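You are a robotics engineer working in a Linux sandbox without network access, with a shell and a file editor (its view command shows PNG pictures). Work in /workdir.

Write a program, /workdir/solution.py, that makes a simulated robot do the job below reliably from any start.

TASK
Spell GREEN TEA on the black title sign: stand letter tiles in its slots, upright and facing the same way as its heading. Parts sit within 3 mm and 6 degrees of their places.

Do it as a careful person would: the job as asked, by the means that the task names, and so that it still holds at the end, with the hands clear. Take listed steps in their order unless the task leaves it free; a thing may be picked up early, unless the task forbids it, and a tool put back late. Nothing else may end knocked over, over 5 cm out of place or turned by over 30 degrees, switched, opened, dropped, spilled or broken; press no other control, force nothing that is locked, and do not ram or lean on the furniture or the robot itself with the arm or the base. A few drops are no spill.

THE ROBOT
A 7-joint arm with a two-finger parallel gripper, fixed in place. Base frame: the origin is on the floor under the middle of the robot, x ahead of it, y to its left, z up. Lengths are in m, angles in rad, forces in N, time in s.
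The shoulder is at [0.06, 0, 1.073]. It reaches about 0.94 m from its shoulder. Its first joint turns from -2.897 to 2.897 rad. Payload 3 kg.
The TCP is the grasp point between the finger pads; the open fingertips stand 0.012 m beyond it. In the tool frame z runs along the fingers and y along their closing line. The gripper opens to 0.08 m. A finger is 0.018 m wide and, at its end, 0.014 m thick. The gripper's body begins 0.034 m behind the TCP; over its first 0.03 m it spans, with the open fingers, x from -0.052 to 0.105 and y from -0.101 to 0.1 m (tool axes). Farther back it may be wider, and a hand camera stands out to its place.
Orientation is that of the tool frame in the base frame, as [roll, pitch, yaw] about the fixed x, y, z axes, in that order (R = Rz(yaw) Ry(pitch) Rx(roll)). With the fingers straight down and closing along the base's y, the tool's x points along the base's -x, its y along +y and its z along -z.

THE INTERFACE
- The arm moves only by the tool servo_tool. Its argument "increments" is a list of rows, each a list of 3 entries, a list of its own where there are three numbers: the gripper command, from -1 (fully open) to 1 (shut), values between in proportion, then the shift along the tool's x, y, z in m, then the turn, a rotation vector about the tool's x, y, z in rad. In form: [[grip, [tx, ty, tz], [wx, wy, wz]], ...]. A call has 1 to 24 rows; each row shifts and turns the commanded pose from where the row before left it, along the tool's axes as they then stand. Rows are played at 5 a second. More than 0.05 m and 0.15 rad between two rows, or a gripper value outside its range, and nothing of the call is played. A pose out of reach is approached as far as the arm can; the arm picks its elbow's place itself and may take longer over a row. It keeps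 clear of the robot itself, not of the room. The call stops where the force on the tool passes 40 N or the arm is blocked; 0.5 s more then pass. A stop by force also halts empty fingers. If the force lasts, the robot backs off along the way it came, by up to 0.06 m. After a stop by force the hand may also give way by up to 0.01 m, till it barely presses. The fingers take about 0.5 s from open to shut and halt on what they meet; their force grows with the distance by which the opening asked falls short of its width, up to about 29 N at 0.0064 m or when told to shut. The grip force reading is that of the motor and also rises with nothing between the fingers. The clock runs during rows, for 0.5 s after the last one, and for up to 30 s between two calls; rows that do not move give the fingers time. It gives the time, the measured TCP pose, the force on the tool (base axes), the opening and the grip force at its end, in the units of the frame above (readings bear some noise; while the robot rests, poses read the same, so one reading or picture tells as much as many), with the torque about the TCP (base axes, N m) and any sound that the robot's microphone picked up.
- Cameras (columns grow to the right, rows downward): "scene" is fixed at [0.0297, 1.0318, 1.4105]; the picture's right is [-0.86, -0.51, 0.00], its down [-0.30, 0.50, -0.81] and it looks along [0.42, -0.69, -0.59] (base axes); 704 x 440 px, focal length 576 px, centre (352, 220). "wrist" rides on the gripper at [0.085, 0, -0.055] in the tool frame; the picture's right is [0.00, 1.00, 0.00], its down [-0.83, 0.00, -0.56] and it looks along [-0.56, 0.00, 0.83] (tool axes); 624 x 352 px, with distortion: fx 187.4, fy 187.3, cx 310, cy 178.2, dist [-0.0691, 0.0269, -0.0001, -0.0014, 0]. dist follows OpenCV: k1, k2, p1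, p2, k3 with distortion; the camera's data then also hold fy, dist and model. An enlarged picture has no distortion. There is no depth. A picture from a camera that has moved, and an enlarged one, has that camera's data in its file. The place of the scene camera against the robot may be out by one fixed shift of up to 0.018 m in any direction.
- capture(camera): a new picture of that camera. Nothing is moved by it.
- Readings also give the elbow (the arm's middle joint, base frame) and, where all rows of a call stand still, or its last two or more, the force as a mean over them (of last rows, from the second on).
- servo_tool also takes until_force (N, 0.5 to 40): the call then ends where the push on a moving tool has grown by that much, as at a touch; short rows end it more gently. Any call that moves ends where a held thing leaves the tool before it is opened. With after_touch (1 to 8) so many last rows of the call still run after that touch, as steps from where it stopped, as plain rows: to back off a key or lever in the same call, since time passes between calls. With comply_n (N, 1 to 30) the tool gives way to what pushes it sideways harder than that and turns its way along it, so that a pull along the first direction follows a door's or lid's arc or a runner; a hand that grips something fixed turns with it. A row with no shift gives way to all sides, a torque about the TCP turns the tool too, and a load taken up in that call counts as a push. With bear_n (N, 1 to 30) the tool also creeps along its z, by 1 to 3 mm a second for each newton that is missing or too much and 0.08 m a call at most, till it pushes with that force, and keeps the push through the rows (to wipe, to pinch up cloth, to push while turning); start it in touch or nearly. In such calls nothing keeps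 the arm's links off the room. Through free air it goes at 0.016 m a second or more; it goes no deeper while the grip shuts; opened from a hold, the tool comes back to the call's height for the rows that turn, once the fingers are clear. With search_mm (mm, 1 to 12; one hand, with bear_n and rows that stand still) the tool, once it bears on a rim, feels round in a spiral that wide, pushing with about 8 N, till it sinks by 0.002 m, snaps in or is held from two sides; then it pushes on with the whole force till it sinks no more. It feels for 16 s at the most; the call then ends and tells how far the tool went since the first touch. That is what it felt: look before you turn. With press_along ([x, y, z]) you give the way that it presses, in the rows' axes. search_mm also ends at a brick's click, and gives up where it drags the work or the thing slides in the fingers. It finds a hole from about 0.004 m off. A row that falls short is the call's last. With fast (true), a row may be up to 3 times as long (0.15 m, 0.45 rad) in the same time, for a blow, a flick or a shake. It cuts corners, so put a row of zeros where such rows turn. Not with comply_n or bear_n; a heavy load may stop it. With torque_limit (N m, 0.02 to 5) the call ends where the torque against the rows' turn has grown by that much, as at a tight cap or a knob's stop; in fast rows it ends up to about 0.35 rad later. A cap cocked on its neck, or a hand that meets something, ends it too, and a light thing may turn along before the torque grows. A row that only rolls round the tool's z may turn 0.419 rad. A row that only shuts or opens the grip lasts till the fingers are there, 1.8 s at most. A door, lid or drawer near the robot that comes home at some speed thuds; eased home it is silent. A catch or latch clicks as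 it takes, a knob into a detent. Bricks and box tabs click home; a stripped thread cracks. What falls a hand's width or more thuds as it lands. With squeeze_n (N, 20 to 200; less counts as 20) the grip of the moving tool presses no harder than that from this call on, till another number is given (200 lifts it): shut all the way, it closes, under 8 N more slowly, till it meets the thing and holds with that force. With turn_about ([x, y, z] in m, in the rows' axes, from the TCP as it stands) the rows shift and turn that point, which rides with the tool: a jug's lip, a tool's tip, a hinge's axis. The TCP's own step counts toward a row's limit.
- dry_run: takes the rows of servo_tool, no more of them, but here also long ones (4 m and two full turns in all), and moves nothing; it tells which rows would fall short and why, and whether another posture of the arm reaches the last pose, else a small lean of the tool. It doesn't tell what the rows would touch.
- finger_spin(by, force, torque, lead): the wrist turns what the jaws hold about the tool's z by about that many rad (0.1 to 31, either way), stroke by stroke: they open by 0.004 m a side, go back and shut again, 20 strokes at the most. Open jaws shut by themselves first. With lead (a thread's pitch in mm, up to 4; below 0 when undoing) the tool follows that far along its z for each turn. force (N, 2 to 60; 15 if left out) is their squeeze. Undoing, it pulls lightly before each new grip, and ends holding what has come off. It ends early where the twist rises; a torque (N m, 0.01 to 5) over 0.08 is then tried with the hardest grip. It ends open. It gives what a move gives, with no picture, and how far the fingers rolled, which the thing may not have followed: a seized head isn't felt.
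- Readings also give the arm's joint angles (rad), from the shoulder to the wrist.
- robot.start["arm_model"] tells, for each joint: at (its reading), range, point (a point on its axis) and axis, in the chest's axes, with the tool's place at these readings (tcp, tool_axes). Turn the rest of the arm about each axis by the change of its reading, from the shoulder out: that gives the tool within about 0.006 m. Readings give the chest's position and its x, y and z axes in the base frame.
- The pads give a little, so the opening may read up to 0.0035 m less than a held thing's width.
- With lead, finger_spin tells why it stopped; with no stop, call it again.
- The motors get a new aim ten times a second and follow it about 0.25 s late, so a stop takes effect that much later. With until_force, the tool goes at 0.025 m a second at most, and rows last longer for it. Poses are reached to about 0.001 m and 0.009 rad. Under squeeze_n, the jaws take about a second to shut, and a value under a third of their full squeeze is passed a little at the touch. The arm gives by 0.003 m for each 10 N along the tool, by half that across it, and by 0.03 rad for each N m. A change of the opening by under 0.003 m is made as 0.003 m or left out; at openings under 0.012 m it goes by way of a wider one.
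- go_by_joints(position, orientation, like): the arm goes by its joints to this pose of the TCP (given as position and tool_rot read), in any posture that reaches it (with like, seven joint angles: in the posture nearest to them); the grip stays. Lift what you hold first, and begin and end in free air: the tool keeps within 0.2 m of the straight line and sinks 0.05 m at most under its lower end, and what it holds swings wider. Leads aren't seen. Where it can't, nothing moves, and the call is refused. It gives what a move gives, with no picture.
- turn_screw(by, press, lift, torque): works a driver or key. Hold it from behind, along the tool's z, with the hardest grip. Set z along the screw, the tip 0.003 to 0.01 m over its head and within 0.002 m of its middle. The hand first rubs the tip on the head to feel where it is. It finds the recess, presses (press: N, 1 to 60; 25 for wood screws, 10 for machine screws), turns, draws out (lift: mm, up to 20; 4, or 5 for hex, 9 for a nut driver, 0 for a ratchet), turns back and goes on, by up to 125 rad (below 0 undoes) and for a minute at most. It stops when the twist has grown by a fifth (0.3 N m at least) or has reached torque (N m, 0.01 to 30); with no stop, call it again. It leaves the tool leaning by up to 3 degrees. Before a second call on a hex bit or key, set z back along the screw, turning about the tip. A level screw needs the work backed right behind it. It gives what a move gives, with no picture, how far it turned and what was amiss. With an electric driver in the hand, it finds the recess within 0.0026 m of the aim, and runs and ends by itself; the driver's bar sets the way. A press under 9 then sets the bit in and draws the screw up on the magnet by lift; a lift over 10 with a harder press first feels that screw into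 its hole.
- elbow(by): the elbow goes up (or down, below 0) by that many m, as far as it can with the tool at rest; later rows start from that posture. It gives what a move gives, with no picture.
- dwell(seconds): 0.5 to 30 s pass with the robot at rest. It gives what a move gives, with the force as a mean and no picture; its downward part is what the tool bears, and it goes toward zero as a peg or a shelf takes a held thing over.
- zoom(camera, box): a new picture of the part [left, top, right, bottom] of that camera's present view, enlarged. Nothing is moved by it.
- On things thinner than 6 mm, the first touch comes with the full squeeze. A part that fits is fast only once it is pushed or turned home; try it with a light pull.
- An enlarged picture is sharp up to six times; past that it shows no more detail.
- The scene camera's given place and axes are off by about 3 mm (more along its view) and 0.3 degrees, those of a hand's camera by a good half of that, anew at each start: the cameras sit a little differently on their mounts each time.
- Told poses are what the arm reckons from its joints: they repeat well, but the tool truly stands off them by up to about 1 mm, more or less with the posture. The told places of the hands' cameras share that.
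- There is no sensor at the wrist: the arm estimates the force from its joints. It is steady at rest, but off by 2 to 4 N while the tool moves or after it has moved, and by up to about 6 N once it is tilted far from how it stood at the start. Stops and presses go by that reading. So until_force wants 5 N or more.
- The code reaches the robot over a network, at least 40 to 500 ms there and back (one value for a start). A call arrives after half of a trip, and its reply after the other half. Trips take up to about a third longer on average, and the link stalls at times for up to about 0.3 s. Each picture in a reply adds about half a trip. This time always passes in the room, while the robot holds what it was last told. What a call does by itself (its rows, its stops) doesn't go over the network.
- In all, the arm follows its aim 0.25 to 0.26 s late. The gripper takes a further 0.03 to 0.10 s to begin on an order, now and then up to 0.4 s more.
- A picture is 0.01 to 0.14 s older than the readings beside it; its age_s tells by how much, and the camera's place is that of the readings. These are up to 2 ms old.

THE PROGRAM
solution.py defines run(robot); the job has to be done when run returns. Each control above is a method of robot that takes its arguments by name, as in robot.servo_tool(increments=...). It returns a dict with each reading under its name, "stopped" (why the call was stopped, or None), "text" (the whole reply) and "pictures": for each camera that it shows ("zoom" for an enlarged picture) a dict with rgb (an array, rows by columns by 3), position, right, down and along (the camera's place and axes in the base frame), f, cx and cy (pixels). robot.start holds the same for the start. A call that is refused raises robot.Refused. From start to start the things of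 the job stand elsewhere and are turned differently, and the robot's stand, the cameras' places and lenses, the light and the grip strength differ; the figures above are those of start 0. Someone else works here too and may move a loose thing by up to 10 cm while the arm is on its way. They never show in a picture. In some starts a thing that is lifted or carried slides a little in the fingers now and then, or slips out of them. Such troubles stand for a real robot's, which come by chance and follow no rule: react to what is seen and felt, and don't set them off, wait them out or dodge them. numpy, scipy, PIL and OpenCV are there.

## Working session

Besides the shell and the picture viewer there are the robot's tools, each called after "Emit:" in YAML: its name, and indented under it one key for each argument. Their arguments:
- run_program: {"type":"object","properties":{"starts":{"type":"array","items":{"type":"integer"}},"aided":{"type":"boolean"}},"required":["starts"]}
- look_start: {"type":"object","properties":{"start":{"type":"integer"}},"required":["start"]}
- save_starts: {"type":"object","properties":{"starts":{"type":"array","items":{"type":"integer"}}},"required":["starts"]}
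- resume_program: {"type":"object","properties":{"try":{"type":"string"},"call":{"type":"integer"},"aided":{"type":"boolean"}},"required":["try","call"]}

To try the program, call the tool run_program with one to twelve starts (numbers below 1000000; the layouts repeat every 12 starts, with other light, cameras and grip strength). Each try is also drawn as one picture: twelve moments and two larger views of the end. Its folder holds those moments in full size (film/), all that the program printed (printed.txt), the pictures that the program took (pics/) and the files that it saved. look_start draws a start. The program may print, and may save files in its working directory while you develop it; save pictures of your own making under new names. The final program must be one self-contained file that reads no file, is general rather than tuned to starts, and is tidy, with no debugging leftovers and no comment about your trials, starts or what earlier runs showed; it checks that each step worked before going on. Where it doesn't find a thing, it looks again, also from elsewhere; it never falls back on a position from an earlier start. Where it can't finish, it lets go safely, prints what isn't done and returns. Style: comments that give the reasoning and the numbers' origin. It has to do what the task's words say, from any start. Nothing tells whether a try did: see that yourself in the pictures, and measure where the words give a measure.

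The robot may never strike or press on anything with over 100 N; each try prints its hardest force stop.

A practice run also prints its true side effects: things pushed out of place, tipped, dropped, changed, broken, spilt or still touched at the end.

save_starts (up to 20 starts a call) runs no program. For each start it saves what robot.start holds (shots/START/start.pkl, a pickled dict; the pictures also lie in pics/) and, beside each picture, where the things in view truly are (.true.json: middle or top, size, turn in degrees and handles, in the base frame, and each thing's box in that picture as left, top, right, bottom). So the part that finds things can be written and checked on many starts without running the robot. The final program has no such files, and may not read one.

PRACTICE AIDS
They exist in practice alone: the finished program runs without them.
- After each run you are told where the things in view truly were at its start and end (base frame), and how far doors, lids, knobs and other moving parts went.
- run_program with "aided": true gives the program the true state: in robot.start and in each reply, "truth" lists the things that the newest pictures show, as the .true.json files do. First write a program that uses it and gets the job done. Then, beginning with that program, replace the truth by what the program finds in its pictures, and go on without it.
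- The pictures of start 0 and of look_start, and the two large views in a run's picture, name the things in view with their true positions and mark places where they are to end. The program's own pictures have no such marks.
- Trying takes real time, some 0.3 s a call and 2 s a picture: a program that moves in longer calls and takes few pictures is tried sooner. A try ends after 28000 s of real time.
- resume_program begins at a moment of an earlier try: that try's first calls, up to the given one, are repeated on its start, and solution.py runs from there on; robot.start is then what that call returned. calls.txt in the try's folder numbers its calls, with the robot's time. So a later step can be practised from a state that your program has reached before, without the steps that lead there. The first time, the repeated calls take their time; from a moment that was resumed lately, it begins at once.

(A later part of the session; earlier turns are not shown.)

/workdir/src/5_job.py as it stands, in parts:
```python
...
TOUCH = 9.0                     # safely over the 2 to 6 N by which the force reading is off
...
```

```bash
cd /workdir; cat > dev/sum.sh <<'E'
#!/bin/sh
# short account of a try
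grep -E 'NOTE|stopped|^ *[0-9.]+ !|> (slide|set_down|put_aside|bring|stand_up|survey)|lower_into False|TRUTH' $1/trace.txt | grep -vE 'TRUTH letter . tile .*0.851\]|^ +0.0 ' | sed 's/q \[[^]]*\]//' | cut -c1-${2:-200}
E
chmod +x dev/sum.sh; for s in 0 1 2 3; do echo == $s; dev/sum.sh runs/010_start$s 260; done
```

```text
== 0
   3.7       #1 15 [0.1371, 0.6052, 1.1199] F [-2.3, -0.1, -0.2] w 0.0799   NOTE mean force: [-1.93, -0.26, -0.24]
   5.9       #3 7 [0.276, 0.5703, 1.1194] F [-2.4, 0.3, 1.2] w 0.0799   NOTE mean force: [-1.9, 0.14, 1.11]
   8.1       #5 7 [0.4028, 0.5041, 1.1198] F [-1.7, 1.3, 0.3] w 0.0799   NOTE mean force: [-1.41, 1.14, 0.48]
  10.4       #7 7 [0.5113, 0.4109, 1.1194] F [-0.5, -0.3, -0.8] w 0.0799   NOTE mean force: [-0.7, -0.59, -0.44]
  12.6       #9 7 [0.5944, 0.2945, 1.1201] F [-0.9, 0.5, -0.9] w 0.0799   NOTE mean force: [-0.75, 0.01, -0.86]
  14.8       #11 7 [0.6489, 0.1625, 1.1201] F [-1.1, 0.0, 1.1] w 0.0799   NOTE mean force: [-0.95, -0.68, 0.8]
  17.1       #13 7 [0.6705, 0.021, 1.1203] F [-0.5, 1.0, 1.4] w 0.0799   NOTE mean force: [-0.52, 0.66, 1.55]
  18.0       #14 elbow [0.6705, 0.0211, 1.1202] F [-0.5, 1.0, 1.4] w 0.0799   NOTE out of reach, approached as far as the arm can: row 1
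  20.2       #16 7 [0.6589, -0.1219, 1.1198] F [-0.9, -0.2, 2.1] w 0.0799   NOTE mean force: [-1.0, -0.31, 1.5]
  21.1       #17 elbow [0.6589, -0.1216, 1.12] F [-0.9, -0.3, 2.0] w 0.0799   NOTE out of reach, approached as far as the arm can: row 1
  21.1 > slide_sign [310] [0 1]
  33.3       #24 1 [0.6303, 0.5402, 0.9488] F [-1.0, -0.5, 0.8] w 0.0799   NOTE mean force: [-1.02, -0.55, 0.82]
  39.0       #27 1 [0.5854, 0.5284, 0.8364] F [2.8, 2.5, 2.0] w 0.0622   NOTE mean force: [-0.2, 1.62, 2.99]
  43.5       TRUTH title sign [0.547, 0.491, 0.826] -73.0 1
  44.9       TRUTH title sign [0.547, 0.491, 0.821] -73.0 1
  45.9       TRUTH title sign [0.547, 0.491, 0.818] -73.0 0
  45.9       #31 1 [0.5467, 0.4912, 0.8401] F [-0.6, 0.5, 0.5] w 0.0759   NOTE mean force: [-0.91, 0.57, -1.22]
  53.7       #34 2 [0.8305, 0.156, 0.9547] F [-2.0, 1.9, -0.1] w 0.0759   NOTE mean force: [-1.97, 2.0, -0.04]
  54.9       #35 elbow [0.8306, 0.1562, 0.955] F [-1.8, 1.2, 0.0] w 0.0759   NOTE out of reach, approached as far as the arm can: row 1
  57.3       #37 8 [0.6818, 0.0547, 0.955] F [-2.3, 0.2, 0.3] w 0.0759   NOTE mean force: [-2.76, -0.07, -0.06]
  58.2       #38 elbow [0.6819, 0.0548, 0.9548] F [-2.2, 0.1, 0.3] w 0.0759   NOTE out of reach, approached as far as the arm can: row 1
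  71.8       #46 1 [0.8054, 0.3724, 0.9386] F [-1.7, 0.7, 0.5] w 0.0459   NOTE mean force: [-1.65, 0.75, 0.65]
  84.5       TRUTH letter g tile [0.813, 0.278, 0.829] 126.0 6
  84.5       #50 1 [0.8168, 0.2696, 0.8468] F [-1.0, 0.5, -0.9] w 0.0141   NOTE mean force: [-1.02, 0.49, -0.81]
  86.1       TRUTH letter g tile [0.813, 0.277, 0.844] 126.0 6
  94.8       #55 5 [0.4133, 0.6212, 0.9545] F [-0.2, 0.1, 0.9] w 0.0141   NOTE mean force: [-0.4, 0.18, 0.72]
 104.2       #62 1 [0.4983, 0.649, 0.8682] F [-0.4, 0.1, 0.8] w 0.0281   NOTE mean force: [-0.55, 0.15, 0.94]
 107.8       #64 7 [0.4232, 0.6172, 0.9728] F [0.8, 0.3, 0.1] w 0.0281   NOTE mean force: [0.07, -0.17, 0.08]
 113.8       #71 1 [0.2498, 0.6894, 0.9723] F [-0.5, -0.3, 1.4] w 0.034   NOTE mean force: [-0.48, -0.34, 1.4]
 119.5       #74 1 [0.3527, 0.6883, 0.8533] F [-1.4, -0.8, -0.1] w 0.0141   NOTE mean force: [-1.46, -0.66, 0.05]
 123.3       #76 9 [0.4697, 0.5875, 0.9513] F [-0.7, -0.3, -1.1] w 0.0141   NOTE mean force: [-0.47, -0.36, -0.99]
 125.3       #78 6 [0.5558, 0.6146, 0.9515] F [-0.3, -0.3, 2.2] w 0.0141   NOTE mean force: [-0.06, -0.22, 2.01]
 134.3       #85 1 [0.5136, 0.6, 0.8682] F [-0.2, 0.1, 1.1] w 0.0281   NOTE mean force: [-0.19, 0.23, 1.28]
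 137.8       #87 7 [0.4354, 0.5762, 0.9721] F [-1.2, -0.6, -1.7] w 0.0281   NOTE mean force: [-1.32, -0.5, -1.42]
 137.8 > slide_back
 141.2       #89 13 [0.4371, 0.5723, 1.0698] F [-1.8, 0.0, 0.5] w 0.0281   NOTE mean force: [-1.64, -0.2, 0.51]
 143.4       #91 7 [0.5437, 0.4865, 1.0706] F [-2.3, 0.7, 2.2] w 0.0281   NOTE mean force: [-1.69, 0.82, 1.69]
 145.8       #93 7 [0.6304, 0.3809, 1.0704] F [-1.0, -0.6, -0.3] w 0.0281   NOTE mean force: [-0.68, -0.97, -0.08]
 145.8 > slide_sign [7] []
 150.2       #95 10 [0.59, 0.5067, 0.9512] F [-0.5, -0.6, 1.5] w 0.0281   NOTE mean force: [-0.8, 0.0, 1.36]
 152.2       #97 6 [0.5042, 0.4796, 0.9514] F [0.0, -1.2, 1.0] w 0.0281   NOTE mean force: [-0.41, -1.25, 0.92]
 153.6       #100 1 [0.5043, 0.4796, 0.9513] F [0.0, -1.2, 1.0] w 0.0799   NOTE mean force: [0.0, -1.15, 0.97]
 159.3       #103 1 [0.5465, 0.4907, 0.8363] F [1.9, 2.1, 1.0] w 0.0622   NOTE mean force: [0.7, 0.66, 1.52]
 163.8       TRUTH title sign [0.585, 0.528, 0.826] -78.0 0
 163.8       TRUTH letter r tile [0.562, 0.641, 0.859] -78.0 0
 165.2       TRUTH title sign [0.585, 0.528, 0.821] -78.0 0
 165.2       TRUTH letter g tile [0.553, 0.681, 0.855] -78.0 0
 165.2       TRUTH letter r tile [0.562, 0.64, 0.855] -78.0 0
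 166.3       #107 1 [0.5854, 0.5277, 0.8401] F [0.9, -1.4, 1.8] w 0.0759   NOTE mean force: [0.49, -0.61, -0.67]
 170.9       #109 13 [0.326, 0.7461, 0.9632] F [-0.9, -1.0, -0.8] w 0.0759   NOTE mean force: [-1.0, -0.21, 0.37]
 173.4       #111 8 [0.1864, 0.632, 0.9628] F [-1.5, 0.6, 0.9] w 0.0759   NOTE mean force: [-1.88, 0.31, 1.12]
 175.0       #114 1 [0.1865, 0.6321, 0.9627] F [-1.5, 0.7, 0.8] w 0.0344   NOTE mean force: [-1.48, 0.63, 0.82]
 180.4       #117 1 [0.2935, 0.6411, 0.8538] F [0.4, 1.1, -0.1] w 0.0141   NOTE mean force: [0.44, 1.07, -0.18]
 184.7       #119 10 [0.4825, 0.5816, 0.9533] F [-0.3, -0.2, -0.6] w 0.0141   NOTE mean force: [0.57, -0.43, -0.61]
 186.5       #121 5 [0.5256, 0.5902, 0.9528] F [-1.3, -0.5, 1.7] w 0.0141   NOTE mean force: [-0.82, -0.36, 1.8]
 195.1       #128 1 [0.5705, 0.5981, 0.8677] F [-1.5, -0.2, 0.4] w 0.0281   NOTE mean force: [-2.15, 0.83, 1.08]
 198.5       #130 7 [0.4923, 0.5845, 0.9748] F [0.5, -0.3, -0.5] w 0.0281   NOTE mean force: [0.47, -0.48, -0.13]
 205.3       #137 1 [0.2803, 0.6531, 0.9739] F [-0.1, 0.1, 1.3] w 0.034   NOTE mean force: [-0.15, 0.06, 1.27]
 210.9       #140 1 [0.3818, 0.6528, 0.8527] F [-1.9, 1.1, 1.4] w 0.0141   NOTE mean force: [-1.89, 1.25, 1.41]
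 214.9       #142 9 [0.491, 0.5408, 0.953] F [-1.9, -1.2, 1.0] w 0.0141   NOTE mean force: [-2.25, -1.12, 0.8]
 216.8       #144 5 [0.5342, 0.5503, 0.9534] F [-2.1, -0.9, 1.3] w 0.0141   NOTE mean force: [-1.34, -0.51, 1.01]
 225.6       #151 1 [0.5794, 0.559, 0.8658] F [0.6, 0.5, 1.2] w 0.0281   NOTE mean force: [0.44, 0.46, 1.56]
 229.0       #153 7 [0.5007, 0.5426, 0.9727] F [0.3, -0.5, 1.2] w 0.0281   NOTE mean force: [-0.49, -0.49, 0.86]
 232.5       #155 13 [0.7714, 0.294, 0.9549] F [0.3, -0.3, 0.8] w 0.0281   NOTE mean force: [0.78, 0.35, 1.03]
 235.0       #157 8 [0.635, 0.1765, 0.9544] F [-0.2, -0.5, -1.4] w 0.0281   NOTE mean force: [-0.33, -0.53, -1.11]
 236.9       #160 1 [0.6352, 0.1765, 0.9545] F [-0.2, -0.5, -1.4] w 0.034   NOTE mean force: [-0.24, -0.5, -1.37]
 242.4       #163 1 [0.7295, 0.2023, 0.8521] F [-0.5, 0.0, 0.7] w 0.0141   NOTE mean force: [-0.43, 0.11, 0.66]
 244.1       TRUTH letter n tile [0.738, 0.192, 0.852] -48.0 1
 247.5       #165 14 [0.6284, 0.54, 0.9511] F [0.7, -1.1, -0.5] w 0.0141   NOTE mean force: [-0.08, -0.22, -0.1]
 249.5       #167 6 [0.5401, 0.5221, 0.9506] F [-0.7, -0.3, 0.4] w 0.0141   NOTE mean force: [-0.38, 0.02, 0.22]
 258.8       #174 1 [0.5845, 0.5299, 0.8669] F [-1.6, -0.9, 2.4] w 0.0281   NOTE mean force: [-1.68, -0.83, 2.66]
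 262.2       #176 7 [0.5082, 0.5008, 0.9753] F [-0.6, 0.4, -0.2] w 0.0281   NOTE mean force: [-1.02, 0.29, -0.07]
 265.5       #178 12 [0.2921, 0.7404, 0.9565] F [-2.0, -0.5, 1.0] w 0.0281   NOTE mean force: [-2.12, -0.62, 1.34]
 267.7       #180 7 [0.1547, 0.6702, 0.9572] F [-1.3, 1.1, -0.5] w 0.0281   NOTE mean force: [-1.78, 0.44, -0.83]
 269.0       #183 1 [0.1547, 0.6701, 0.9572] F [-1.4, 1.2, -0.8] w 0.034   NOTE mean force: [-1.36, 1.19, -0.83]
 274.4       #186 1 [0.2636, 0.6777, 0.8541] F [-1.5, -1.5, 0.8] w 0.0141   NOTE mean force: [-1.43, -1.49, 0.82]
 279.7       #188 15 [0.5552, 0.4474, 0.9531] F [-1.1, 0.7, -0.6] w 0.0141   NOTE mean force: [-1.5, 0.32, -0.47]
 281.7       #190 6 [0.6431, 0.4652, 0.9531] F [-2.7, 1.0, 1.8] w 0.0141   NOTE mean force: [-1.94, 0.85, 1.74]
 290.7       #197 1 [0.5997, 0.4565, 0.8691] F [-0.1, 0.4, -0.1] w 0.0281   NOTE mean force: [-0.14, 0.64, 0.01]
 294.1       #199 7 [0.521, 0.4395, 0.9732] F [-0.2, 1.2, -0.7] w 0.0281   NOTE mean force: [-0.7, 1.27, -0.26]
 297.1       #201 11 [0.359, 0.7068, 0.9604] F [-1.5, 1.7, 1.5] w 0.0281   NOTE mean force: [-1.39, 1.22, 1.37]
 299.6       #203 8 [0.2178, 0.596, 0.9623] F [-0.2, 0.3, 1.1] w 0.0281   NOTE mean force: [-0.53, -0.09, 0.94]
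 301.7       #205 6 [0.2157, 0.7131, 0.9632] F [0.0, -1.0, -0.3] w 0.0281   NOTE mean force: [-0.25, -0.3, 0.18]
 303.8       #207 6 [0.3078, 0.7445, 0.9636] F [-1.6, -0.2, -0.1] w 0.0281   NOTE mean force: [-1.08, -0.18, 0.32]
 308.1       #209 17 [0.6313, 0.3018, 0.9577] F [-0.9, 1.6, 0.4] w 0.0281   NOTE mean force: [-0.85, 1.41, 0.41]
 310.4       #211 7 [0.739, 0.3993, 0.9587] F [-0.3, -0.3, 1.1] w 0.0281   NOTE mean force: [-0.62, -0.31, 1.84]
 311.9       #214 1 [0.739, 0.3992, 0.9588] F [-0.4, -0.4, 1.1] w 0.034   NOTE mean force: [-0.37, -0.4, 1.09]
 322.4       #218 1 [0.7327, 0.3133, 0.8547] F [-2.6, -0.8, 2.2] w 0.0141   NOTE mean force: [-2.4, -0.77, 2.18]
 326.2       #220 9 [0.6506, 0.4242, 0.9536] F [-3.0, -0.6, -0.1] w 0.0141   NOTE mean force: [-3.17, -0.31, 0.17]
 327.3       #221 elbow [0.651, 0.424, 0.9539] F [-1.7, 0.3, 0.5] w 0.0141   NOTE out of reach, approached as far as the arm can: row 1
 329.6       #223 6 [0.5621, 0.4064, 0.9539] F [0.1, 0.7, 0.0] w 0.0141   NOTE mean force: [0.0, 0.61, 0.1]
 336.4       #229 10 [0.6093, 0.4165, 0.8824] F [-2.1, -0.1, 0.5] w 0.0141  stopped in row 6: the force on the tool changed by as much as was asked; the commanded pose now lies on the ro 
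 354.5       #230 3 [0.6057, 0.4137, 0.8692] F [-3.6, 3.9, 6.9] w 0.0141   NOTE mean force: [-2.25, 1.09, 7.67] | the tool went since the first touch: [-0.0034, -0.0027, -0.0004]
 355.9       #231 1 [0.6057, 0.4137, 0.8691] F [-1.8, 1.7, -1.6] w 0.0281   NOTE mean force: [-1.79, 1.69, -1.5]
 359.1       #233 6 [0.5325, 0.3999, 0.9756] F [-1.0, 0.3, -1.0] w 0.0281   NOTE mean force: [-1.73, -0.25, -0.64]
 362.6       #235 13 [0.6828, 0.0527, 0.9544] F [-3.2, 0.1, 0.1] w 0.0281   NOTE mean force: [-2.58, -0.26, 0.88]
 363.5       #236 elbow [0.6827, 0.053, 0.9544] F [-3.2, 0.2, 0.1] w 0.0281   NOTE out of reach, approached as far as the arm can: row 1
 365.9       #238 8 [0.8315, 0.1553, 0.9541] F [-3.3, -1.0, 0.1] w 0.0281   NOTE mean force: [-2.77, -0.44, 0.94]
 367.5       #241 1 [0.8315, 0.1554, 0.9543] F [-3.3, -1.1, 0.1] w 0.034   NOTE mean force: [-3.31, -1.07, 0.09]
 378.0       #245 1 [0.7228, 0.1523, 0.8455] F [-2.0, -0.7, 1.5] w 0.0141   NOTE mean force: [-2.07, -0.74, 1.53]
 379.6       TRUTH letter a tile [0.722, 0.153, 0.844] 124.0 1
 387.4       #248 9 [0.6632, 0.3836, 0.9517] F [-1.2, -1.2, 1.1] w 0.0141   NOTE mean force: [-1.59, -1.06, 0.57]
 389.5       #250 6 [0.5747, 0.3651, 0.9524] F [-2.0, 0.3, -0.3] w 0.0141   NOTE mean force: [-1.56, -0.38, -0.19]
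 396.3       #256 10 [0.6141, 0.3751, 0.8801] F [-1.8, 0.1, 0.8] w 0.0141  stopped in row 6: the force on the tool changed by as much as was asked; the commanded pose now lies on the ro 
 402.2       TRUTH title sign [0.584, 0.526, 0.818] -80.0 0
 402.2       #257 3 [0.6123, 0.3733, 0.8675] F [0.9, 0.9, 0.7] w 0.0141  stopped in row 3: it sank and bears again, or is held from two sides; the commanded pose is now the measured o NOTE mean force: [-2.7, -0.4, 8.32] | the tool went since the first touch: [
 403.3       #258 1 [0.6122, 0.3733, 0.8674] F [-0.4, 0.3, 1.2] w 0.0281   NOTE mean force: [-0.31, 0.37, 1.29]
 406.8       #260 7 [0.5367, 0.3568, 0.9747] F [0.4, -0.7, 0.0] w 0.0281   NOTE mean force: [-0.5, -0.72, 0.05]
 412.0       #262 22 [0.6305, 0.3775, 1.07] F [-3.0, -0.6, 1.9] w 0.0281   NOTE mean force: [-2.5, -0.49, 1.81]
 414.2       #264 7 [0.5443, 0.4839, 1.07] F [-0.1, -1.5, 0.1] w 0.0281   NOTE mean force: [-0.57, -1.14, 0.48]
 416.4       #266 7 [0.4382, 0.5702, 1.0701] F [0.8, 1.2, 2.6] w 0.0281   NOTE mean force: [0.26, 1.28, 2.37]
 419.5       #268 10 [0.3081, 0.3745, 1.1193] F [-2.7, 0.2, 0.2] w 0.0281   NOTE mean force: [-3.3, -0.86, 0.76]
== 1
   4.0       #1 16 [0.0956, 0.5802, 1.1198] F [0.6, -0.6, 1.0] w 0.0801   NOTE mean force: [0.25, -0.11, 0.88]
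   6.7       #3 7 [0.2375, 0.5532, 1.1198] F [0.6, -0.1, -0.1] w 0.0801   NOTE mean force: [1.1, -0.2, 0.09]
   9.4       #5 7 [0.3691, 0.4923, 1.1195] F [-0.5, 0.3, 0.7] w 0.0801   NOTE mean force: [0.08, -0.15, 0.86]
  12.2       #7 7 [0.481, 0.4015, 1.1198] F [1.4, 0.3, -0.1] w 0.0801   NOTE mean force: [1.48, 0.17, 0.19]
  14.9       #9 7 [0.5673, 0.2848, 1.1198] F [0.5, -1.1, 0.4] w 0.0801   NOTE mean force: [0.63, -1.31, 0.58]
  17.6       #11 7 [0.622, 0.1517, 1.1195] F [0.3, 0.4, 0.3] w 0.0801   NOTE mean force: [0.46, 0.26, 0.43]
  20.2       #13 7 [0.6421, 0.0085, 1.1196] F [0.5, 0.1, 1.1] w 0.0801   NOTE mean force: [0.56, -0.61, 1.34]
  23.0       #15 7 [0.6269, -0.135, 1.1191] F [1.3, -0.5, 1.2] w 0.0801   NOTE mean force: [1.04, -0.91, 1.12]
  24.1       #16 elbow [0.6268, -0.1351, 1.1191] F [1.2, -0.5, 1.3] w 0.0801   NOTE out of reach, approached as far as the arm can: row 1
  24.1 > slide_sign [979] [7]
  35.3       #20 6 [0.6152, 0.4862, 0.9577] F [0.3, -1.5, 0.0] w 0.0801   NOTE mean force: [0.72, -1.07, 0.21]
  37.2       #23 1 [0.6152, 0.4862, 0.9577] F [0.3, -1.4, 0.0] w 0.0801   NOTE mean force: [0.31, -1.48, 0.08]
  43.5       #26 1 [0.576, 0.4822, 0.8389] F [1.9, -0.6, 1.6] w 0.0621   NOTE mean force: [1.84, -0.4, 2.01]
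  47.1       TRUTH title sign [0.571, 0.462, 0.828] 98.0 0
  48.8       TRUTH title sign [0.571, 0.462, 0.823] 98.0 0
  50.0       TRUTH title sign [0.572, 0.463, 0.818] 98.0 0
  50.0       #30 1 [0.5714, 0.4599, 0.8439] F [0.5, -0.5, 1.4] w 0.0759   NOTE mean force: [0.55, -0.39, -1.1]
  54.7       #32 11 [0.6263, 0.2969, 0.9637] F [1.1, 0.2, 1.1] w 0.0759   NOTE mean force: [1.11, -0.2, 0.9]
  57.6       #34 8 [0.5333, 0.1453, 0.9646] F [0.6, -0.2, 1.6] w 0.0759   NOTE mean force: [-0.01, -0.8, 1.59]
  60.2       #37 1 [0.5332, 0.1452, 0.9646] F [0.3, 0.0, 1.4] w 0.0342   NOTE mean force: [0.35, -0.15, 1.53]
  71.4       #41 1 [0.6379, 0.19, 0.8567] F [-0.3, -0.6, -0.3] w 0.0141   NOTE mean force: [-0.37, -0.56, -0.39]
  78.2       #43 22 [0.5031, 0.6066, 0.9559] F [1.4, 0.1, 0.6] w 0.0141   NOTE mean force: [1.43, -0.11, 0.52]
  80.6       #45 5 [0.4584, 0.6001, 0.9557] F [0.8, 0.3, 1.1] w 0.0141   NOTE mean force: [0.32, 0.26, 0.77]
  91.2       #52 1 [0.547, 0.62, 0.87] F [1.6, -0.6, 1.4] w 0.0279   NOTE mean force: [1.13, -0.79, 1.71]
  95.0       #54 7 [0.4689, 0.6036, 0.9787] F [1.0, -0.3, 0.8] w 0.0279   NOTE mean force: [0.6, -0.5, 0.45]
  95.0 > slide_back
  98.9       #56 13 [0.4353, 0.527, 1.0707] F [-0.2, -0.3, 0.0] w 0.0279   NOTE mean force: [0.16, -0.08, 0.83]
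 101.6       #58 7 [0.5321, 0.4414, 1.0716] F [0.5, 0.1, 0.1] w 0.0279   NOTE mean force: [0.83, -0.53, 0.17]
< truncated lines 144-351 >
...[0.99, -0.99, -0.23]
 443.5       #265 1 [0.7587, 0.3325, 0.8547] F [2.4, -1.3, 2.4] w 0.0141   NOTE mean force: [1.64, -1.44, 1.93]
 445.1       TRUTH letter e tile [0.757, 0.334, 0.85] -43.0 0
 455.4       #268 20 [0.6915, 0.3237, 0.954] F [0.7, 1.1, -1.9] w 0.0141   NOTE mean force: [0.99, 1.15, -1.91]
 456.5       #269 elbow [0.6915, 0.3238, 0.954] F [0.8, 1.1, -1.9] w 0.0141   NOTE out of reach, approached as far as the arm can: row 1
 458.9       #271 6 [0.6104, 0.364, 0.9538] F [2.4, -0.1, -2.1] w 0.0141   NOTE mean force: [1.86, -0.28, -1.97]
 460.3       #272 elbow [0.6103, 0.364, 0.9538] F [2.5, 0.8, -1.0] w 0.0141   NOTE out of reach, approached as far as the arm can: row 1
 470.1       #279 1 [0.6509, 0.3422, 0.8684] F [1.4, 0.7, 0.8] w 0.0281   NOTE mean force: [1.42, 1.14, 1.05]
 473.9       #281 7 [0.5801, 0.3798, 0.9752] F [3.4, 0.3, 0.2] w 0.0281   NOTE mean force: [3.11, 0.39, 0.16]
 478.6       #283 18 [0.5984, 0.2517, 0.9609] F [1.5, -0.7, -1.3] w 0.0281   NOTE mean force: [1.66, -0.8, -1.39]
 481.4       #285 8 [0.7196, 0.3836, 0.9615] F [1.1, -0.7, -0.8] w 0.0281   NOTE mean force: [1.92, -1.17, -0.33]
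 483.9       #288 1 [0.7199, 0.3845, 0.9615] F [1.6, -1.2, -1.2] w 0.034   NOTE mean force: [1.38, -1.15, -1.08]
 489.8       #291 1 [0.7063, 0.2761, 0.853] F [2.4, 0.5, 0.1] w 0.0141   NOTE mean force: [2.3, 0.32, 0.02]
 495.4       #293 15 [0.6742, 0.2874, 0.9521] F [1.1, 1.0, -0.6] w 0.0141   NOTE mean force: [0.83, 1.34, -0.97]
 497.8       #295 6 [0.5932, 0.3272, 0.9524] F [-0.9, 0.4, -0.2] w 0.0141   NOTE mean force: [-1.36, 0.41, -0.35]
 507.5       #302 1 [0.6331, 0.3073, 0.8665] F [0.2, 1.5, 1.7] w 0.0281   NOTE mean force: [0.37, 1.49, 2.17]
 511.2       #304 7 [0.5611, 0.3425, 0.974] F [0.6, -0.9, -1.7] w 0.0281   NOTE mean force: [0.5, -1.02, -1.84]
 514.0       #306 8 [0.7232, 0.2864, 1.0688] F [1.0, 1.2, -0.2] w 0.0281   NOTE mean force: [1.2, 1.0, 0.12]
 516.6       #308 7 [0.6529, 0.4134, 1.069] F [0.9, 0.0, -1.0] w 0.0281   NOTE mean force: [0.89, 0.06, -0.77]
 519.2       #310 7 [0.559, 0.5231, 1.0684] F [0.9, -1.3, -1.3] w 0.0281   NOTE mean force: [0.78, -0.75, -1.1]
 522.6       #312 10 [0.3705, 0.3257, 1.118] F [0.6, -2.4, -2.2] w 0.0281   NOTE mean force: [0.61, -2.05, -1.97]
== 3
   4.4       #1 18 [-0.0397, 0.6268, 1.1195] F [0.7, -0.9, -0.3] w 0.08   NOTE mean force: [0.12, -0.67, -0.13]
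   6.9       #3 7 [0.1171, 0.632, 1.1192] F [-2.4, -2.0, 0.8] w 0.08   NOTE mean force: [-1.68, -1.65, 0.27]
   9.4       #5 7 [0.2693, 0.5993, 1.12] F [0.6, -0.3, -0.6] w 0.08   NOTE mean force: [0.82, -0.59, -0.75]
  12.0       #7 7 [0.4092, 0.5296, 1.1201] F [-0.3, -1.3, -0.1] w 0.08   NOTE mean force: [-0.45, -1.16, -0.03]
  14.5       #9 7 [0.5281, 0.4285, 1.1199] F [-1.1, 0.6, 0.3] w 0.08   NOTE mean force: [-0.69, 0.34, 0.25]
  17.0       #11 7 [0.6182, 0.3016, 1.1202] F [-1.5, -0.4, -0.1] w 0.08   NOTE mean force: [-0.96, -0.53, -0.2]
  19.6       #13 7 [0.6749, 0.1568, 1.1201] F [-0.9, -0.2, 0.6] w 0.08   NOTE mean force: [-0.77, -0.71, 0.6]
  20.6       #14 elbow [0.6748, 0.157, 1.1201] F [-1.0, -0.3, 0.7] w 0.08   NOTE out of reach, approached as far as the arm can: row 1
  23.1       #16 7 [0.695, 0.0017, 1.1198] F [-0.7, 0.4, 0.4] w 0.08   NOTE mean force: [-0.65, -0.04, 0.24]
  24.2       #17 elbow [0.695, 0.0019, 1.1198] F [-0.7, 0.4, 0.4] w 0.08   NOTE out of reach, approached as far as the arm can: row 1
  24.2 > slide_sign [43] [5 6 7]
  34.8       #21 6 [0.5094, 0.5665, 0.9505] F [-0.4, -0.5, 0.1] w 0.08   NOTE mean force: [-0.52, -0.59, -0.04]
  36.4       #24 1 [0.5094, 0.5665, 0.9504] F [-0.4, -0.5, 0.2] w 0.08   NOTE mean force: [-0.33, -0.5, 0.11]
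  42.5       #27 1 [0.5534, 0.5555, 0.8365] F [-2.6, -3.0, 0.1] w 0.0619   NOTE mean force: [-0.57, -1.21, 0.8]
  48.4       TRUTH title sign [0.534, 0.477, 0.827] 94.0 0
  50.0       TRUTH title sign [0.534, 0.477, 0.823] 94.0 0
  51.1       TRUTH title sign [0.533, 0.477, 0.818] 94.0 0
  51.1       #31 1 [0.5336, 0.477, 0.8416] F [-1.3, -2.2, -1.2] w 0.0759   NOTE mean force: [-0.87, -1.6, -2.74]
  55.6       #33 11 [0.67, 0.395, 0.9618] F [-1.6, -1.9, -1.2] w 0.0759   NOTE mean force: [-1.41, -1.68, -0.68]
  58.3       #35 8 [0.5648, 0.2485, 0.962] F [-0.2, -0.6, -2.1] w 0.0759   NOTE mean force: [-0.62, -0.81, -1.78]
  60.2       #38 1 [0.5648, 0.2487, 0.9619] F [-0.2, -0.5, -2.1] w 0.034   NOTE mean force: [-0.25, -0.52, -2.12]
  71.3       #42 1 [0.665, 0.2835, 0.8527] F [0.0, -1.1, 0.4] w 0.014   NOTE mean force: [-0.06, -1.18, 0.61]
  78.2       #44 23 [0.4763, 0.6301, 0.9534] F [0.4, -0.2, -1.3] w 0.014   NOTE mean force: [-0.03, -0.51, -1.23]
  80.3       #46 5 [0.4315, 0.6267, 0.9531] F [0.3, -0.1, -0.9] w 0.014   NOTE mean force: [0.16, -0.48, -0.87]
  88.5       #52 11 [0.5221, 0.6346, 0.8814] F [-1.5, -0.6, 0.9] w 0.014  stopped in row 7: the force on the tool changed by as much as was asked; the commanded pose now lies on the ro 
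  91.5       #53 3 [0.5211, 0.6328, 0.8675] F [0.0, -2.0, 0.5] w 0.014  stopped in row 3: it sank and bears again, or is held from two sides; the commanded pose is now the measured o NOTE mean force: [-0.75, -3.2, 5.64] | the tool went since the first touch: [
  92.7       #54 1 [0.5212, 0.6328, 0.8673] F [0.1, -1.7, -0.4] w 0.028   NOTE mean force: [0.12, -1.79, -0.34]
  96.3       #56 7 [0.4403, 0.6283, 0.9737] F [0.4, 0.3, -2.0] w 0.028   NOTE mean force: [0.11, -0.01, -1.91]
  99.1       #58 8 [0.3584, 0.7309, 0.9617] F [0.1, -0.3, -1.2] w 0.028   NOTE mean force: [-0.06, -0.31, -1.56]
 101.8       #60 8 [0.1924, 0.6524, 0.9617] F [0.9, -1.5, 0.6] w 0.028   NOTE mean force: [0.76, -1.91, 0.24]
 103.8       #63 1 [0.1926, 0.6525, 0.9616] F [1.0, -1.4, 0.7] w 0.034   NOTE mean force: [0.99, -1.47, 0.68]
 114.8       #67 1 [0.3001, 0.6557, 0.8521] F [-1.2, -0.7, 0.6] w 0.014   NOTE mean force: [-1.11, -0.74, 0.49]
 122.9       #70 1 [0.4782, 0.589, 0.9503] F [-0.5, 0.0, -1.5] w 0.014   NOTE mean force: [-0.22, 0.08, -1.43]
 125.3       #72 6 [0.5684, 0.595, 0.9508] F [-2.2, -1.4, 0.7] w 0.014   NOTE mean force: [-1.76, -1.07, 0.46]
 133.0       #78 9 [0.5251, 0.5912, 0.8799] F [-0.2, -2.1, 1.5] w 0.014  stopped in row 6: the force on the tool changed by as much as was asked; the commanded pose now lies on the ro 
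 136.0       #79 3 [0.5242, 0.5909, 0.8671] F [-2.1, -1.7, 0.8] w 0.014  stopped in row 3: it sank and bears again, or is held from two sides; the commanded pose is now the measured o NOTE mean force: [-1.41, -2.74, 5.25] | the tool went since the first touch:
 136.9       #80 1 [0.5243, 0.5909, 0.8669] F [-2.0, -1.6, 0.5] w 0.028   NOTE mean force: [-2.0, -1.63, 0.58]
 140.6       #82 7 [0.4429, 0.5853, 0.9744] F [-0.6, -0.4, -0.2] w 0.028   NOTE mean force: [-0.79, -0.62, -0.25]
 143.8       #84 10 [0.2579, 0.7503, 0.9537] F [-0.9, -1.7, -0.4] w 0.028   NOTE mean force: [-0.63, -1.01, -0.55]
 146.5       #86 8 [0.0958, 0.6652, 0.9537] F [-0.3, -0.4, -1.3] w 0.028   NOTE mean force: [-0.68, -0.54, -1.04]
 148.3       #89 1 [0.096, 0.6653, 0.9537] F [-0.3, -0.4, -1.4] w 0.034   NOTE mean force: [-0.32, -0.34, -1.33]
 154.2       #92 1 [0.2031, 0.6727, 0.846] F [0.0, 0.8, -0.3] w 0.014   NOTE mean force: [0.15, 0.76, -0.26]
 155.7       TRUTH letter t tile [0.204, 0.672, 0.844] 129.0 1
 159.1       #94 13 [0.4809, 0.5461, 0.9524] F [-1.8, -0.8, -0.9] w 0.014   NOTE mean force: [-1.06, -0.82, -0.99]
 161.4       #96 6 [0.5705, 0.5532, 0.9521] F [-1.6, -1.2, -1.3] w 0.014   NOTE mean force: [-1.49, -1.02, -0.6]
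 169.2       #102 10 [0.5279, 0.5518, 0.8813] F [-0.5, -3.3, 0.8] w 0.014  stopped in row 7: the force on the tool changed by as much as was asked; the commanded pose now lies on the ro 
 172.2       #103 3 [0.5273, 0.5509, 0.8681] F [0.3, -0.6, 0.2] w 0.014  stopped in row 3: it sank and bears again, or is held from two sides; the commanded pose is now the measured o NOTE mean force: [-0.63, -3.05, 4.96] | the tool went since the first touch:
 173.3       #104 1 [0.5272, 0.5509, 0.868] F [0.1, -0.7, -0.4] w 0.028   NOTE mean force: [0.22, -0.68, -0.46]
 177.0       #106 7 [0.6053, 0.557, 0.9747] F [0.7, -2.0, -0.7] w 0.028   NOTE mean force: [0.17, -1.72, -0.39]
 177.0 > slide_back
 179.8       #108 8 [0.6046, 0.411, 1.0703] F [-1.4, -0.6, 0.3] w 0.028   NOTE mean force: [-1.48, -0.86, -0.1]
 182.3       #110 7 [0.512, 0.5116, 1.0702] F [-0.9, -0.7, -0.2] w 0.028   NOTE mean force: [-0.41, -0.13, -0.55]
 184.9       #112 7 [0.4018, 0.5913, 1.0697] F [0.8, -2.1, -0.5] w 0.028   NOTE mean force: [0.52, -1.36, -0.51]
 184.9 > slide_sign [121] []
 189.9       #114 11 [0.487, 0.4749, 0.9508] F [-1.4, -0.6, -0.7] w 0.028   NOTE mean force: [-0.84, -0.34, -0.58]
 192.3       #116 6 [0.5768, 0.4818, 0.9507] F [-0.4, -0.3, -0.9] w 0.028   NOTE mean force: [-0.45, -0.63, -0.75]
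 194.4       #119 1 [0.5766, 0.4818, 0.9509] F [-0.3, -0.4, -0.9] w 0.08   NOTE mean force: [-0.37, -0.4, -0.86]
 200.5       #122 1 [0.5312, 0.4776, 0.8355] F [-1.5, -0.1, 0.9] w 0.0619   NOTE mean force: [0.6, 1.39, 1.06]
 206.4       TRUTH title sign [0.552, 0.554, 0.828] 78.0 0
 207.9       TRUTH title sign [0.552, 0.553, 0.823] 78.0 0
 207.9       TRUTH letter e tile [0.577, 0.666, 0.856] 78.0 0
 207.9       TRUTH letter t tile [0.567, 0.625, 0.856] 78.0 0
 207.9       TRUTH letter a tile [0.585, 0.707, 0.857] 77.0 0
 209.1       #126 1 [0.5521, 0.5554, 0.8408] F [0.4, -0.2, -0.3] w 0.0759   NOTE mean force: [-0.06, -0.94, -3.08]
 214.8       #128 17 [0.7438, 0.1955, 0.9545] F [-2.5, -0.1, 1.3] w 0.0759   NOTE mean force: [-2.16, -0.49, -0.1]
 217.5       #130 8 [0.7047, 0.022, 0.9553] F [-1.5, -0.5, -0.2] w 0.0759   NOTE mean force: [-1.55, -1.14, -0.06]
 219.9       #133 1 [0.7047, 0.022, 0.9553] F [-1.5, -0.6, -0.3] w 0.0337   NOTE mean force: [-1.54, -0.57, -0.15]
 231.1       #137 1 [0.7846, 0.0923, 0.8469] F [-0.9, -1.7, 1.7] w 0.014   NOTE mean force: [-0.84, -2.06, 1.4]
 232.6       TRUTH letter n tile [0.784, 0.093, 0.844] -13.0 1
 236.9       #139 18 [0.5989, 0.5568, 0.9531] F [0.7, -0.5, 0.0] w 0.014   NOTE mean force: [-0.15, -0.64, -0.01]
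 239.3       #141 6 [0.5113, 0.5764, 0.9522] F [-0.2, -1.1, -0.5] w 0.014   NOTE mean force: [-0.4, -0.53, -0.59]
 249.5       #148 1 [0.5553, 0.5649, 0.8688] F [-1.9, -0.9, -0.9] w 0.028   NOTE mean force: [-1.95, -0.96, -0.81]
 253.2       #150 7 [0.6313, 0.5489, 0.9725] F [0.3, -0.5, -0.9] w 0.028   NOTE mean force: [-0.14, -0.75, -0.65]
 257.0       #152 13 [0.6937, 0.4312, 0.9626] F [-0.2, -0.5, -0.7] w 0.028   NOTE mean force: [-0.14, -0.59, -0.65]
 259.5       #154 7 [0.6069, 0.3091, 0.9628] F [0.1, 0.1, -0.9] w 0.028   NOTE mean force: [-0.33, -0.39, -0.99]
 261.2       #157 1 [0.607, 0.3092, 0.9627] F [0.2, 0.1, -0.9] w 0.034   NOTE mean force: [0.2, 0.13, -0.94]
 272.2       #161 1 [0.709, 0.3442, 0.8534] F [-1.2, -1.1, 0.4] w 0.014   NOTE mean force: [-1.29, -1.04, 0.43]
 278.8       #163 21 [0.5876, 0.5148, 0.9526] F [-1.5, -1.3, -1.0] w 0.014   NOTE mean force: [-1.28, -1.03, -1.36]
 281.1       #165 6 [0.4997, 0.5342, 0.9524] F [-0.4, -0.3, -1.1] w 0.014   NOTE mean force: [-0.69, -0.41, -1.49]
 291.1       #172 1 [0.5453, 0.524, 0.8685] F [0.5, -0.3, 0.3] w 0.028   NOTE mean force: [0.43, -0.45, 0.34]
 294.8       #174 7 [0.6213, 0.5076, 0.975] F [-0.7, 0.1, -0.5] w 0.028   NOTE mean force: [-0.74, -0.12, -0.88]
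 302.8       #181 1 [0.2866, 0.6706, 0.9718] F [1.2, -0.4, -0.3] w 0.034   NOTE mean force: [1.15, -0.37, -0.43]
 308.8       #184 1 [0.3885, 0.6628, 0.8523] F [0.7, 0.0, 1.1] w 0.014   NOTE mean force: [0.68, -0.14, 1.06]
 315.9       #186 23 [0.4903, 0.4939, 0.9533] F [-1.6, -1.5, -1.5] w 0.014   NOTE mean force: [-1.11, -1.02, -1.22]
 317.2       #187 elbow [0.4902, 0.494, 0.9535] F [-1.1, -0.7, -1.1] w 0.014   NOTE out of reach, approached as far as the arm can: row 1
 319.5       #189 6 [0.5774, 0.4735, 0.9535] F [-2.0, -0.9, -0.7] w 0.014   NOTE mean force: [-0.98, -0.99, -0.73]
 320.6       #190 elbow [0.5772, 0.4736, 0.9536] F [-2.0, -1.0, -0.6] w 0.014   NOTE out of reach, approached as far as the arm can: row 1
 324.6       #194 elbow [0.5341, 0.4817, 0.9038] F [-0.4, 0.3, -0.8] w 0.014   NOTE out of reach, approached as far as the arm can: row 1
 331.6       #198 1 [0.5358, 0.4818, 0.866] F [0.6, -1.0, -0.1] w 0.028   NOTE mean force: [0.98, -1.08, 0.39]
 335.3       #200 7 [0.615, 0.4662, 0.9769] F [-0.6, -1.7, -0.7] w 0.028   NOTE mean force: [-0.48, -1.25, -0.8]
 336.4       #201 elbow [0.6148, 0.4663, 0.9769] F [-0.5, -1.8, -0.5] w 0.028   NOTE out of reach, approached as far as the arm can: row 1
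 340.0       #203 12 [0.3785, 0.6861, 0.9615] F [-0.7, -0.8, 1.0] w 0.028   NOTE mean force: [-1.02, -0.62, 0.24]
 342.4       #205 6 [0.3073, 0.631, 0.9612] F [-0.6, -1.1, -1.0] w 0.028   NOTE mean force: [-0.7, -0.76, -0.66]
 344.4       #208 1 [0.3073, 0.6311, 0.9611] F [-0.6, -1.0, -1.0] w 0.034   NOTE mean force: [-0.53, -1.06, -1.01]
 352.2       #211 1 [0.3627, 0.7004, 0.8533] F [-0.1, -0.4, -0.6] w 0.014   NOTE mean force: [-0.2, -0.48, -0.58]
 359.3       #213 23 [0.4833, 0.4527, 0.9533] F [-1.0, 0.4, -0.7] w 0.014   NOTE mean force: [-1.09, -0.02, -0.56]
 360.3       #214 elbow [0.4834, 0.4527, 0.9534] F [-1.1, 0.4, -0.6] w 0.014   NOTE out of reach, approached as far as the arm can: row 1
 362.7       #216 6 [0.5717, 0.433, 0.9541] F [-0.8, -0.8, -0.5] w 0.014   NOTE mean force: [-0.23, -0.94, -0.62]
 366.5       #220 elbow [0.5253, 0.4421, 0.9045] F [-0.3, -1.7, -1.0] w 0.014   NOTE out of reach, approached as far as the arm can: row 1
 373.4       #224 1 [0.5254, 0.4411, 0.8672] F [0.0, -1.8, 0.3] w 0.028   NOTE mean force: [0.52, -1.67, 0.51]
 377.1       #226 7 [0.6062, 0.424, 0.9738] F [-1.5, 0.2, -0.2] w 0.028   NOTE mean force: [-1.16, -0.03, -0.12]
 378.2       #227 elbow [0.6061, 0.424, 0.9737] F [-1.6, 0.1, -0.3] w 0.028   NOTE out of reach, approached as far as the arm can: row 1
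 388.1       #234 1 [0.6961, 0.2601, 0.9508] F [0.2, -0.5, 1.0] w 0.034   NOTE mean force: [0.25, -0.52, 0.99]
 399.6       #238 1 [0.7852, 0.289, 0.8523] F [-0.2, -0.3, 1.1] w 0.014   NOTE mean force: [-0.38, -0.26, 1.14]
 406.4       #240 21 [0.5633, 0.3911, 0.9535] F [-1.2, -1.6, -1.6] w 0.014   NOTE mean force: [-0.46, -1.21, -1.58]
 408.7       #242 6 [0.4747, 0.4102, 0.9537] F [-1.3, -0.9, -1.1] w 0.014   NOTE mean force: [-1.69, -0.79, -1.19]
 418.5       #249 1 [0.5177, 0.4004, 0.8662] F [-0.2, 0.2, 0.3] w 0.028   NOTE mean force: [-0.32, 0.24, 1.08]
 422.2       #251 7 [0.5937, 0.3847, 0.9737] F [-0.9, 0.8, -0.1] w 0.028   NOTE mean force: [-0.66, 0.51, -0.18]
 424.5       #253 6 [0.6024, 0.4106, 1.0687] F [-1.1, -2.3, -1.1] w 0.028   NOTE mean force: [-0.97, -1.96, -0.58]
 427.0       #255 7 [0.5102, 0.5098, 1.0687] F [-0.1, -1.1, -2.0] w 0.028   NOTE mean force: [-0.53, -0.71, -1.32]
 429.5       #257 7 [0.4007, 0.59, 1.0683] F [-1.0, -1.3, -0.4] w 0.028   NOTE mean force: [-0.91, -1.06, -0.34]
 432.7       #259 9 [0.2843, 0.3904, 1.1183] F [0.2, -1.0, 0.2] w 0.028   NOTE mean force: [0.57, -1.69, -0.08]
```

```bash
cd /workdir && cat > dev/sum.sh <<'E'
#!/bin/sh
# short account of a try
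sed -e 's/NOTE mean force: \[[^]]*\] *$//' -e 's/mean force: \[[^]]*\]//' -e 's/elbow \(.*\)NOTE out of reach.*/elbow/' -e 's/q \[[^]]*\]//' -e 's/stopped in row [0-9]*: the force on the tool changed.*/TOUCH/' -e 's/; the commanded pose.*NOTE//' $1/trace.txt | grep -E 'NOTE|stopped|^ *[0-9.]+ !|> (slide_sign|set_down|put_aside|bring|stand_up|survey)|lower_into False'"$3" | grep -v '^ *0.0 ' | cut -c1-${2:-170}
E
dev/sum.sh runs/010_start2 170 '|TRUTH title|< slide|> take T'; grep -B12 '! measure_sign' runs/010_start2/trace.txt | sed 's/NOTE.*//' | cut -c1-150;  grep -B6 '! inspect' runs/010_start2/trace.txt | sed 's/NOTE.*//' | cut -c1-150
```

```text
  22.8 > slide_sign [23] [0 1 2 3]
  48.9       TRUTH title sign [0.635, 0.45, 0.823] -99.0 1
  52.2       TRUTH title sign [0.596, 0.449, 0.822] -88.0 1
  53.8       TRUTH title sign [0.595, 0.449, 0.818] -87.0 0
  56.5 < slide_sign True 
  62.3 > bring_nearer Tile[G 0.92 (0.8628 0.2817 0.8358 yaw -42.9 tilt 0.0) rim 0.816]
 104.1 > take Tile[G 0.91 (0.8276 0.2721 0.8357 yaw -41.6 tilt 0.0) rim 0.816] Grip[c 0.40 (0.8245 0.2686 0.8535 yaw -41.6 tilt 5.7) open 0.046 sp 0.014 roll -2.08]
 120.7 ! measure_sign the sign is not where it was
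 120.7 ! seat the sign is not where it was
 120.7 ! work_on the sign is not where it was
 157.7 > take Tile[R 0.92 (0.3916 0.7144 0.8358 yaw -66.0 tilt 0.0) rim 0.816] Grip[c 0.00 (0.3916 0.7144 0.8538 yaw -66.0 tilt 0.0) open 0.034 sp 0.019 roll -0.85]
 193.6 > take Tile[E 0.93 (0.3217 0.6825 0.8358 yaw -65.8 tilt 0.0) rim 0.816] Grip[c 0.00 (0.3217 0.6826 0.8538 yaw -65.8 tilt 0.0) open 0.034 sp 0.076 roll -0.79]
 230.0 > take Tile[E 0.89 (0.4108 0.6716 0.8361 yaw -65.9 tilt 0.0) rim 0.816] Grip[c 0.00 (0.4108 0.6716 0.8541 yaw -65.9 tilt 0.0) open 0.034 sp 0.049 roll -0.90]
 269.6 > slide_sign [14] []
 292.4       TRUTH title sign [0.679, 0.45, 0.822] -110.0 1
 294.8       TRUTH title sign [0.704, 0.448, 0.822] -116.0 1
 296.3       TRUTH title sign [0.704, 0.448, 0.819] -116.0 0
 299.1 < slide_sign True 
 305.5 > take Tile[N 0.93 (0.7772 0.2154 0.8360 yaw -39.6 tilt 0.0) rim 0.816] Grip[c 0.00 (0.7772 0.2154 0.8540 yaw -39.6 tilt 0.0) open 0.034 sp 0.058 roll -2.16]
 341.8 > take Tile[T 0.99 (0.3024 0.7253 0.8359 yaw -65.8 tilt 0.0) rim 0.816] Grip[c 0.00 (0.3024 0.7253 0.8539 yaw -65.8 tilt 0.0) open 0.034 sp 0.042 roll -0.74]
 382.1 ! inspect a tile is not where it was
 382.1 ! work_on a tile is not where it was
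 382.1 > survey
 429.6 > take Tile[E 0.93 (0.7577 0.3326 0.8358 yaw -42.6 tilt 0.0) rim 0.816] Grip[c 0.00 (0.7577 0.3326 0.8538 yaw 137.4 tilt 0.0) open 0.034 sp 0.034 roll 1.19]
 481.4 > take Tile[A 0.91 (0.7059 0.2764 0.8359 yaw -42.7 tilt 0.0) rim 0.816] Grip[c 0.00 (0.7059 0.2764 0.8539 yaw -42.7 tilt 0.0) open 0.034 sp 0.104 roll -1.99]
 108.1       #62 6 [0.8245, 0.2687, 0.8882] F [0.5, 0.5, 0.7] w 0.0459 q [0.2, 1.09, 0.26, 0.87, -0.2, 1.12, -2.02]  
 110.7       #63 9 [0.8247, 0.2687, 0.8527] F [-0.1, 0.1, 2.2] w 0.0459 q [0.2, 1.14, 0.25, 0.86, -0.21, 1.07, -2.02]  
 112.4       #64 1 [0.8248, 0.2688, 0.8527] F [0.0, -0.1, 1.9] w 0.0141 q [0.2, 1.14, 0.25, 0.86, -0.21, 1.07, -2.02]  
 114.2       TRUTH letter g tile [0.825, 0.269, 0.851] -42.0 6
 114.2       #65 5 [0.8236, 0.2674, 0.8679] F [-0.2, 0.5, 0.8] w 0.0141 q [0.2, 1.11, 0.26, 0.89, -0.2, 1.08, -2.02]  
 114.2 > seat 0
 114.2 > measure_sign (0.5682 0.6011 0.9530 yaw -82.0 tilt 0.0) -0.1570
 118.5       #66 17 [0.5241, 0.5946, 0.9528] F [0.3, 0.8, -1.5] w 0.0141 q [0.75, 0.8, 0.24, 1.2, -0.19, 1.16, -0.72]  
 118.5       #67 zoom {'camera': 'wrist', 'box': [200, 67, 310, 207]}
 120.7       #68 5 [0.4788, 0.5882, 0.9529] F [3.0, 0.3, -0.3] w 0.0141 q [0.78, 0.67, 0.22, 1.42, -0.16, 1.07, -0.68]  
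 120.7       #69 zoom {'camera': 'wrist', 'box': [146, 67, 277, 207]}
 120.7    fit Sign 0.26
 120.7 ! measure_sign the sign is not where it was
 371.5 > inspect Tile[None 0.00 (0.9216 -0.4977 0.8290 yaw 124.0 tilt 0.0) rim 0.800]
 377.6       #226 24 [0.8314, -0.4218, 0.9816] F [1.4, -0.5, 2.1] w 0.0281 q [-0.38, 1.04, -0.23, 0.87, 0.24, 0.76, -2.75]  
 379.0       #227 3 [0.8316, -0.4217, 0.9246] F [0.8, 0.6, -0.3] w 0.0281 q [-0.39, 1.11, -0.21, 0.88, 0.24, 0.67, -2.76]  
 379.0       #228 zoom {'camera': 'wrist', 'box': [254, 5, 335, 129]}
 382.1       #229 10 [0.7626, -0.4673, 0.9243] F [1.8, 0.0, -0.7] w 0.0281 q [-0.46, 0.92, -0.18, 1.23, 0.3, 0.51, -2.92]  
 382.1       #230 zoom {'camera': 'wrist', 'box': [163, 19, 262, 128]}
 382.1 ! inspect a tile is not where it was
```

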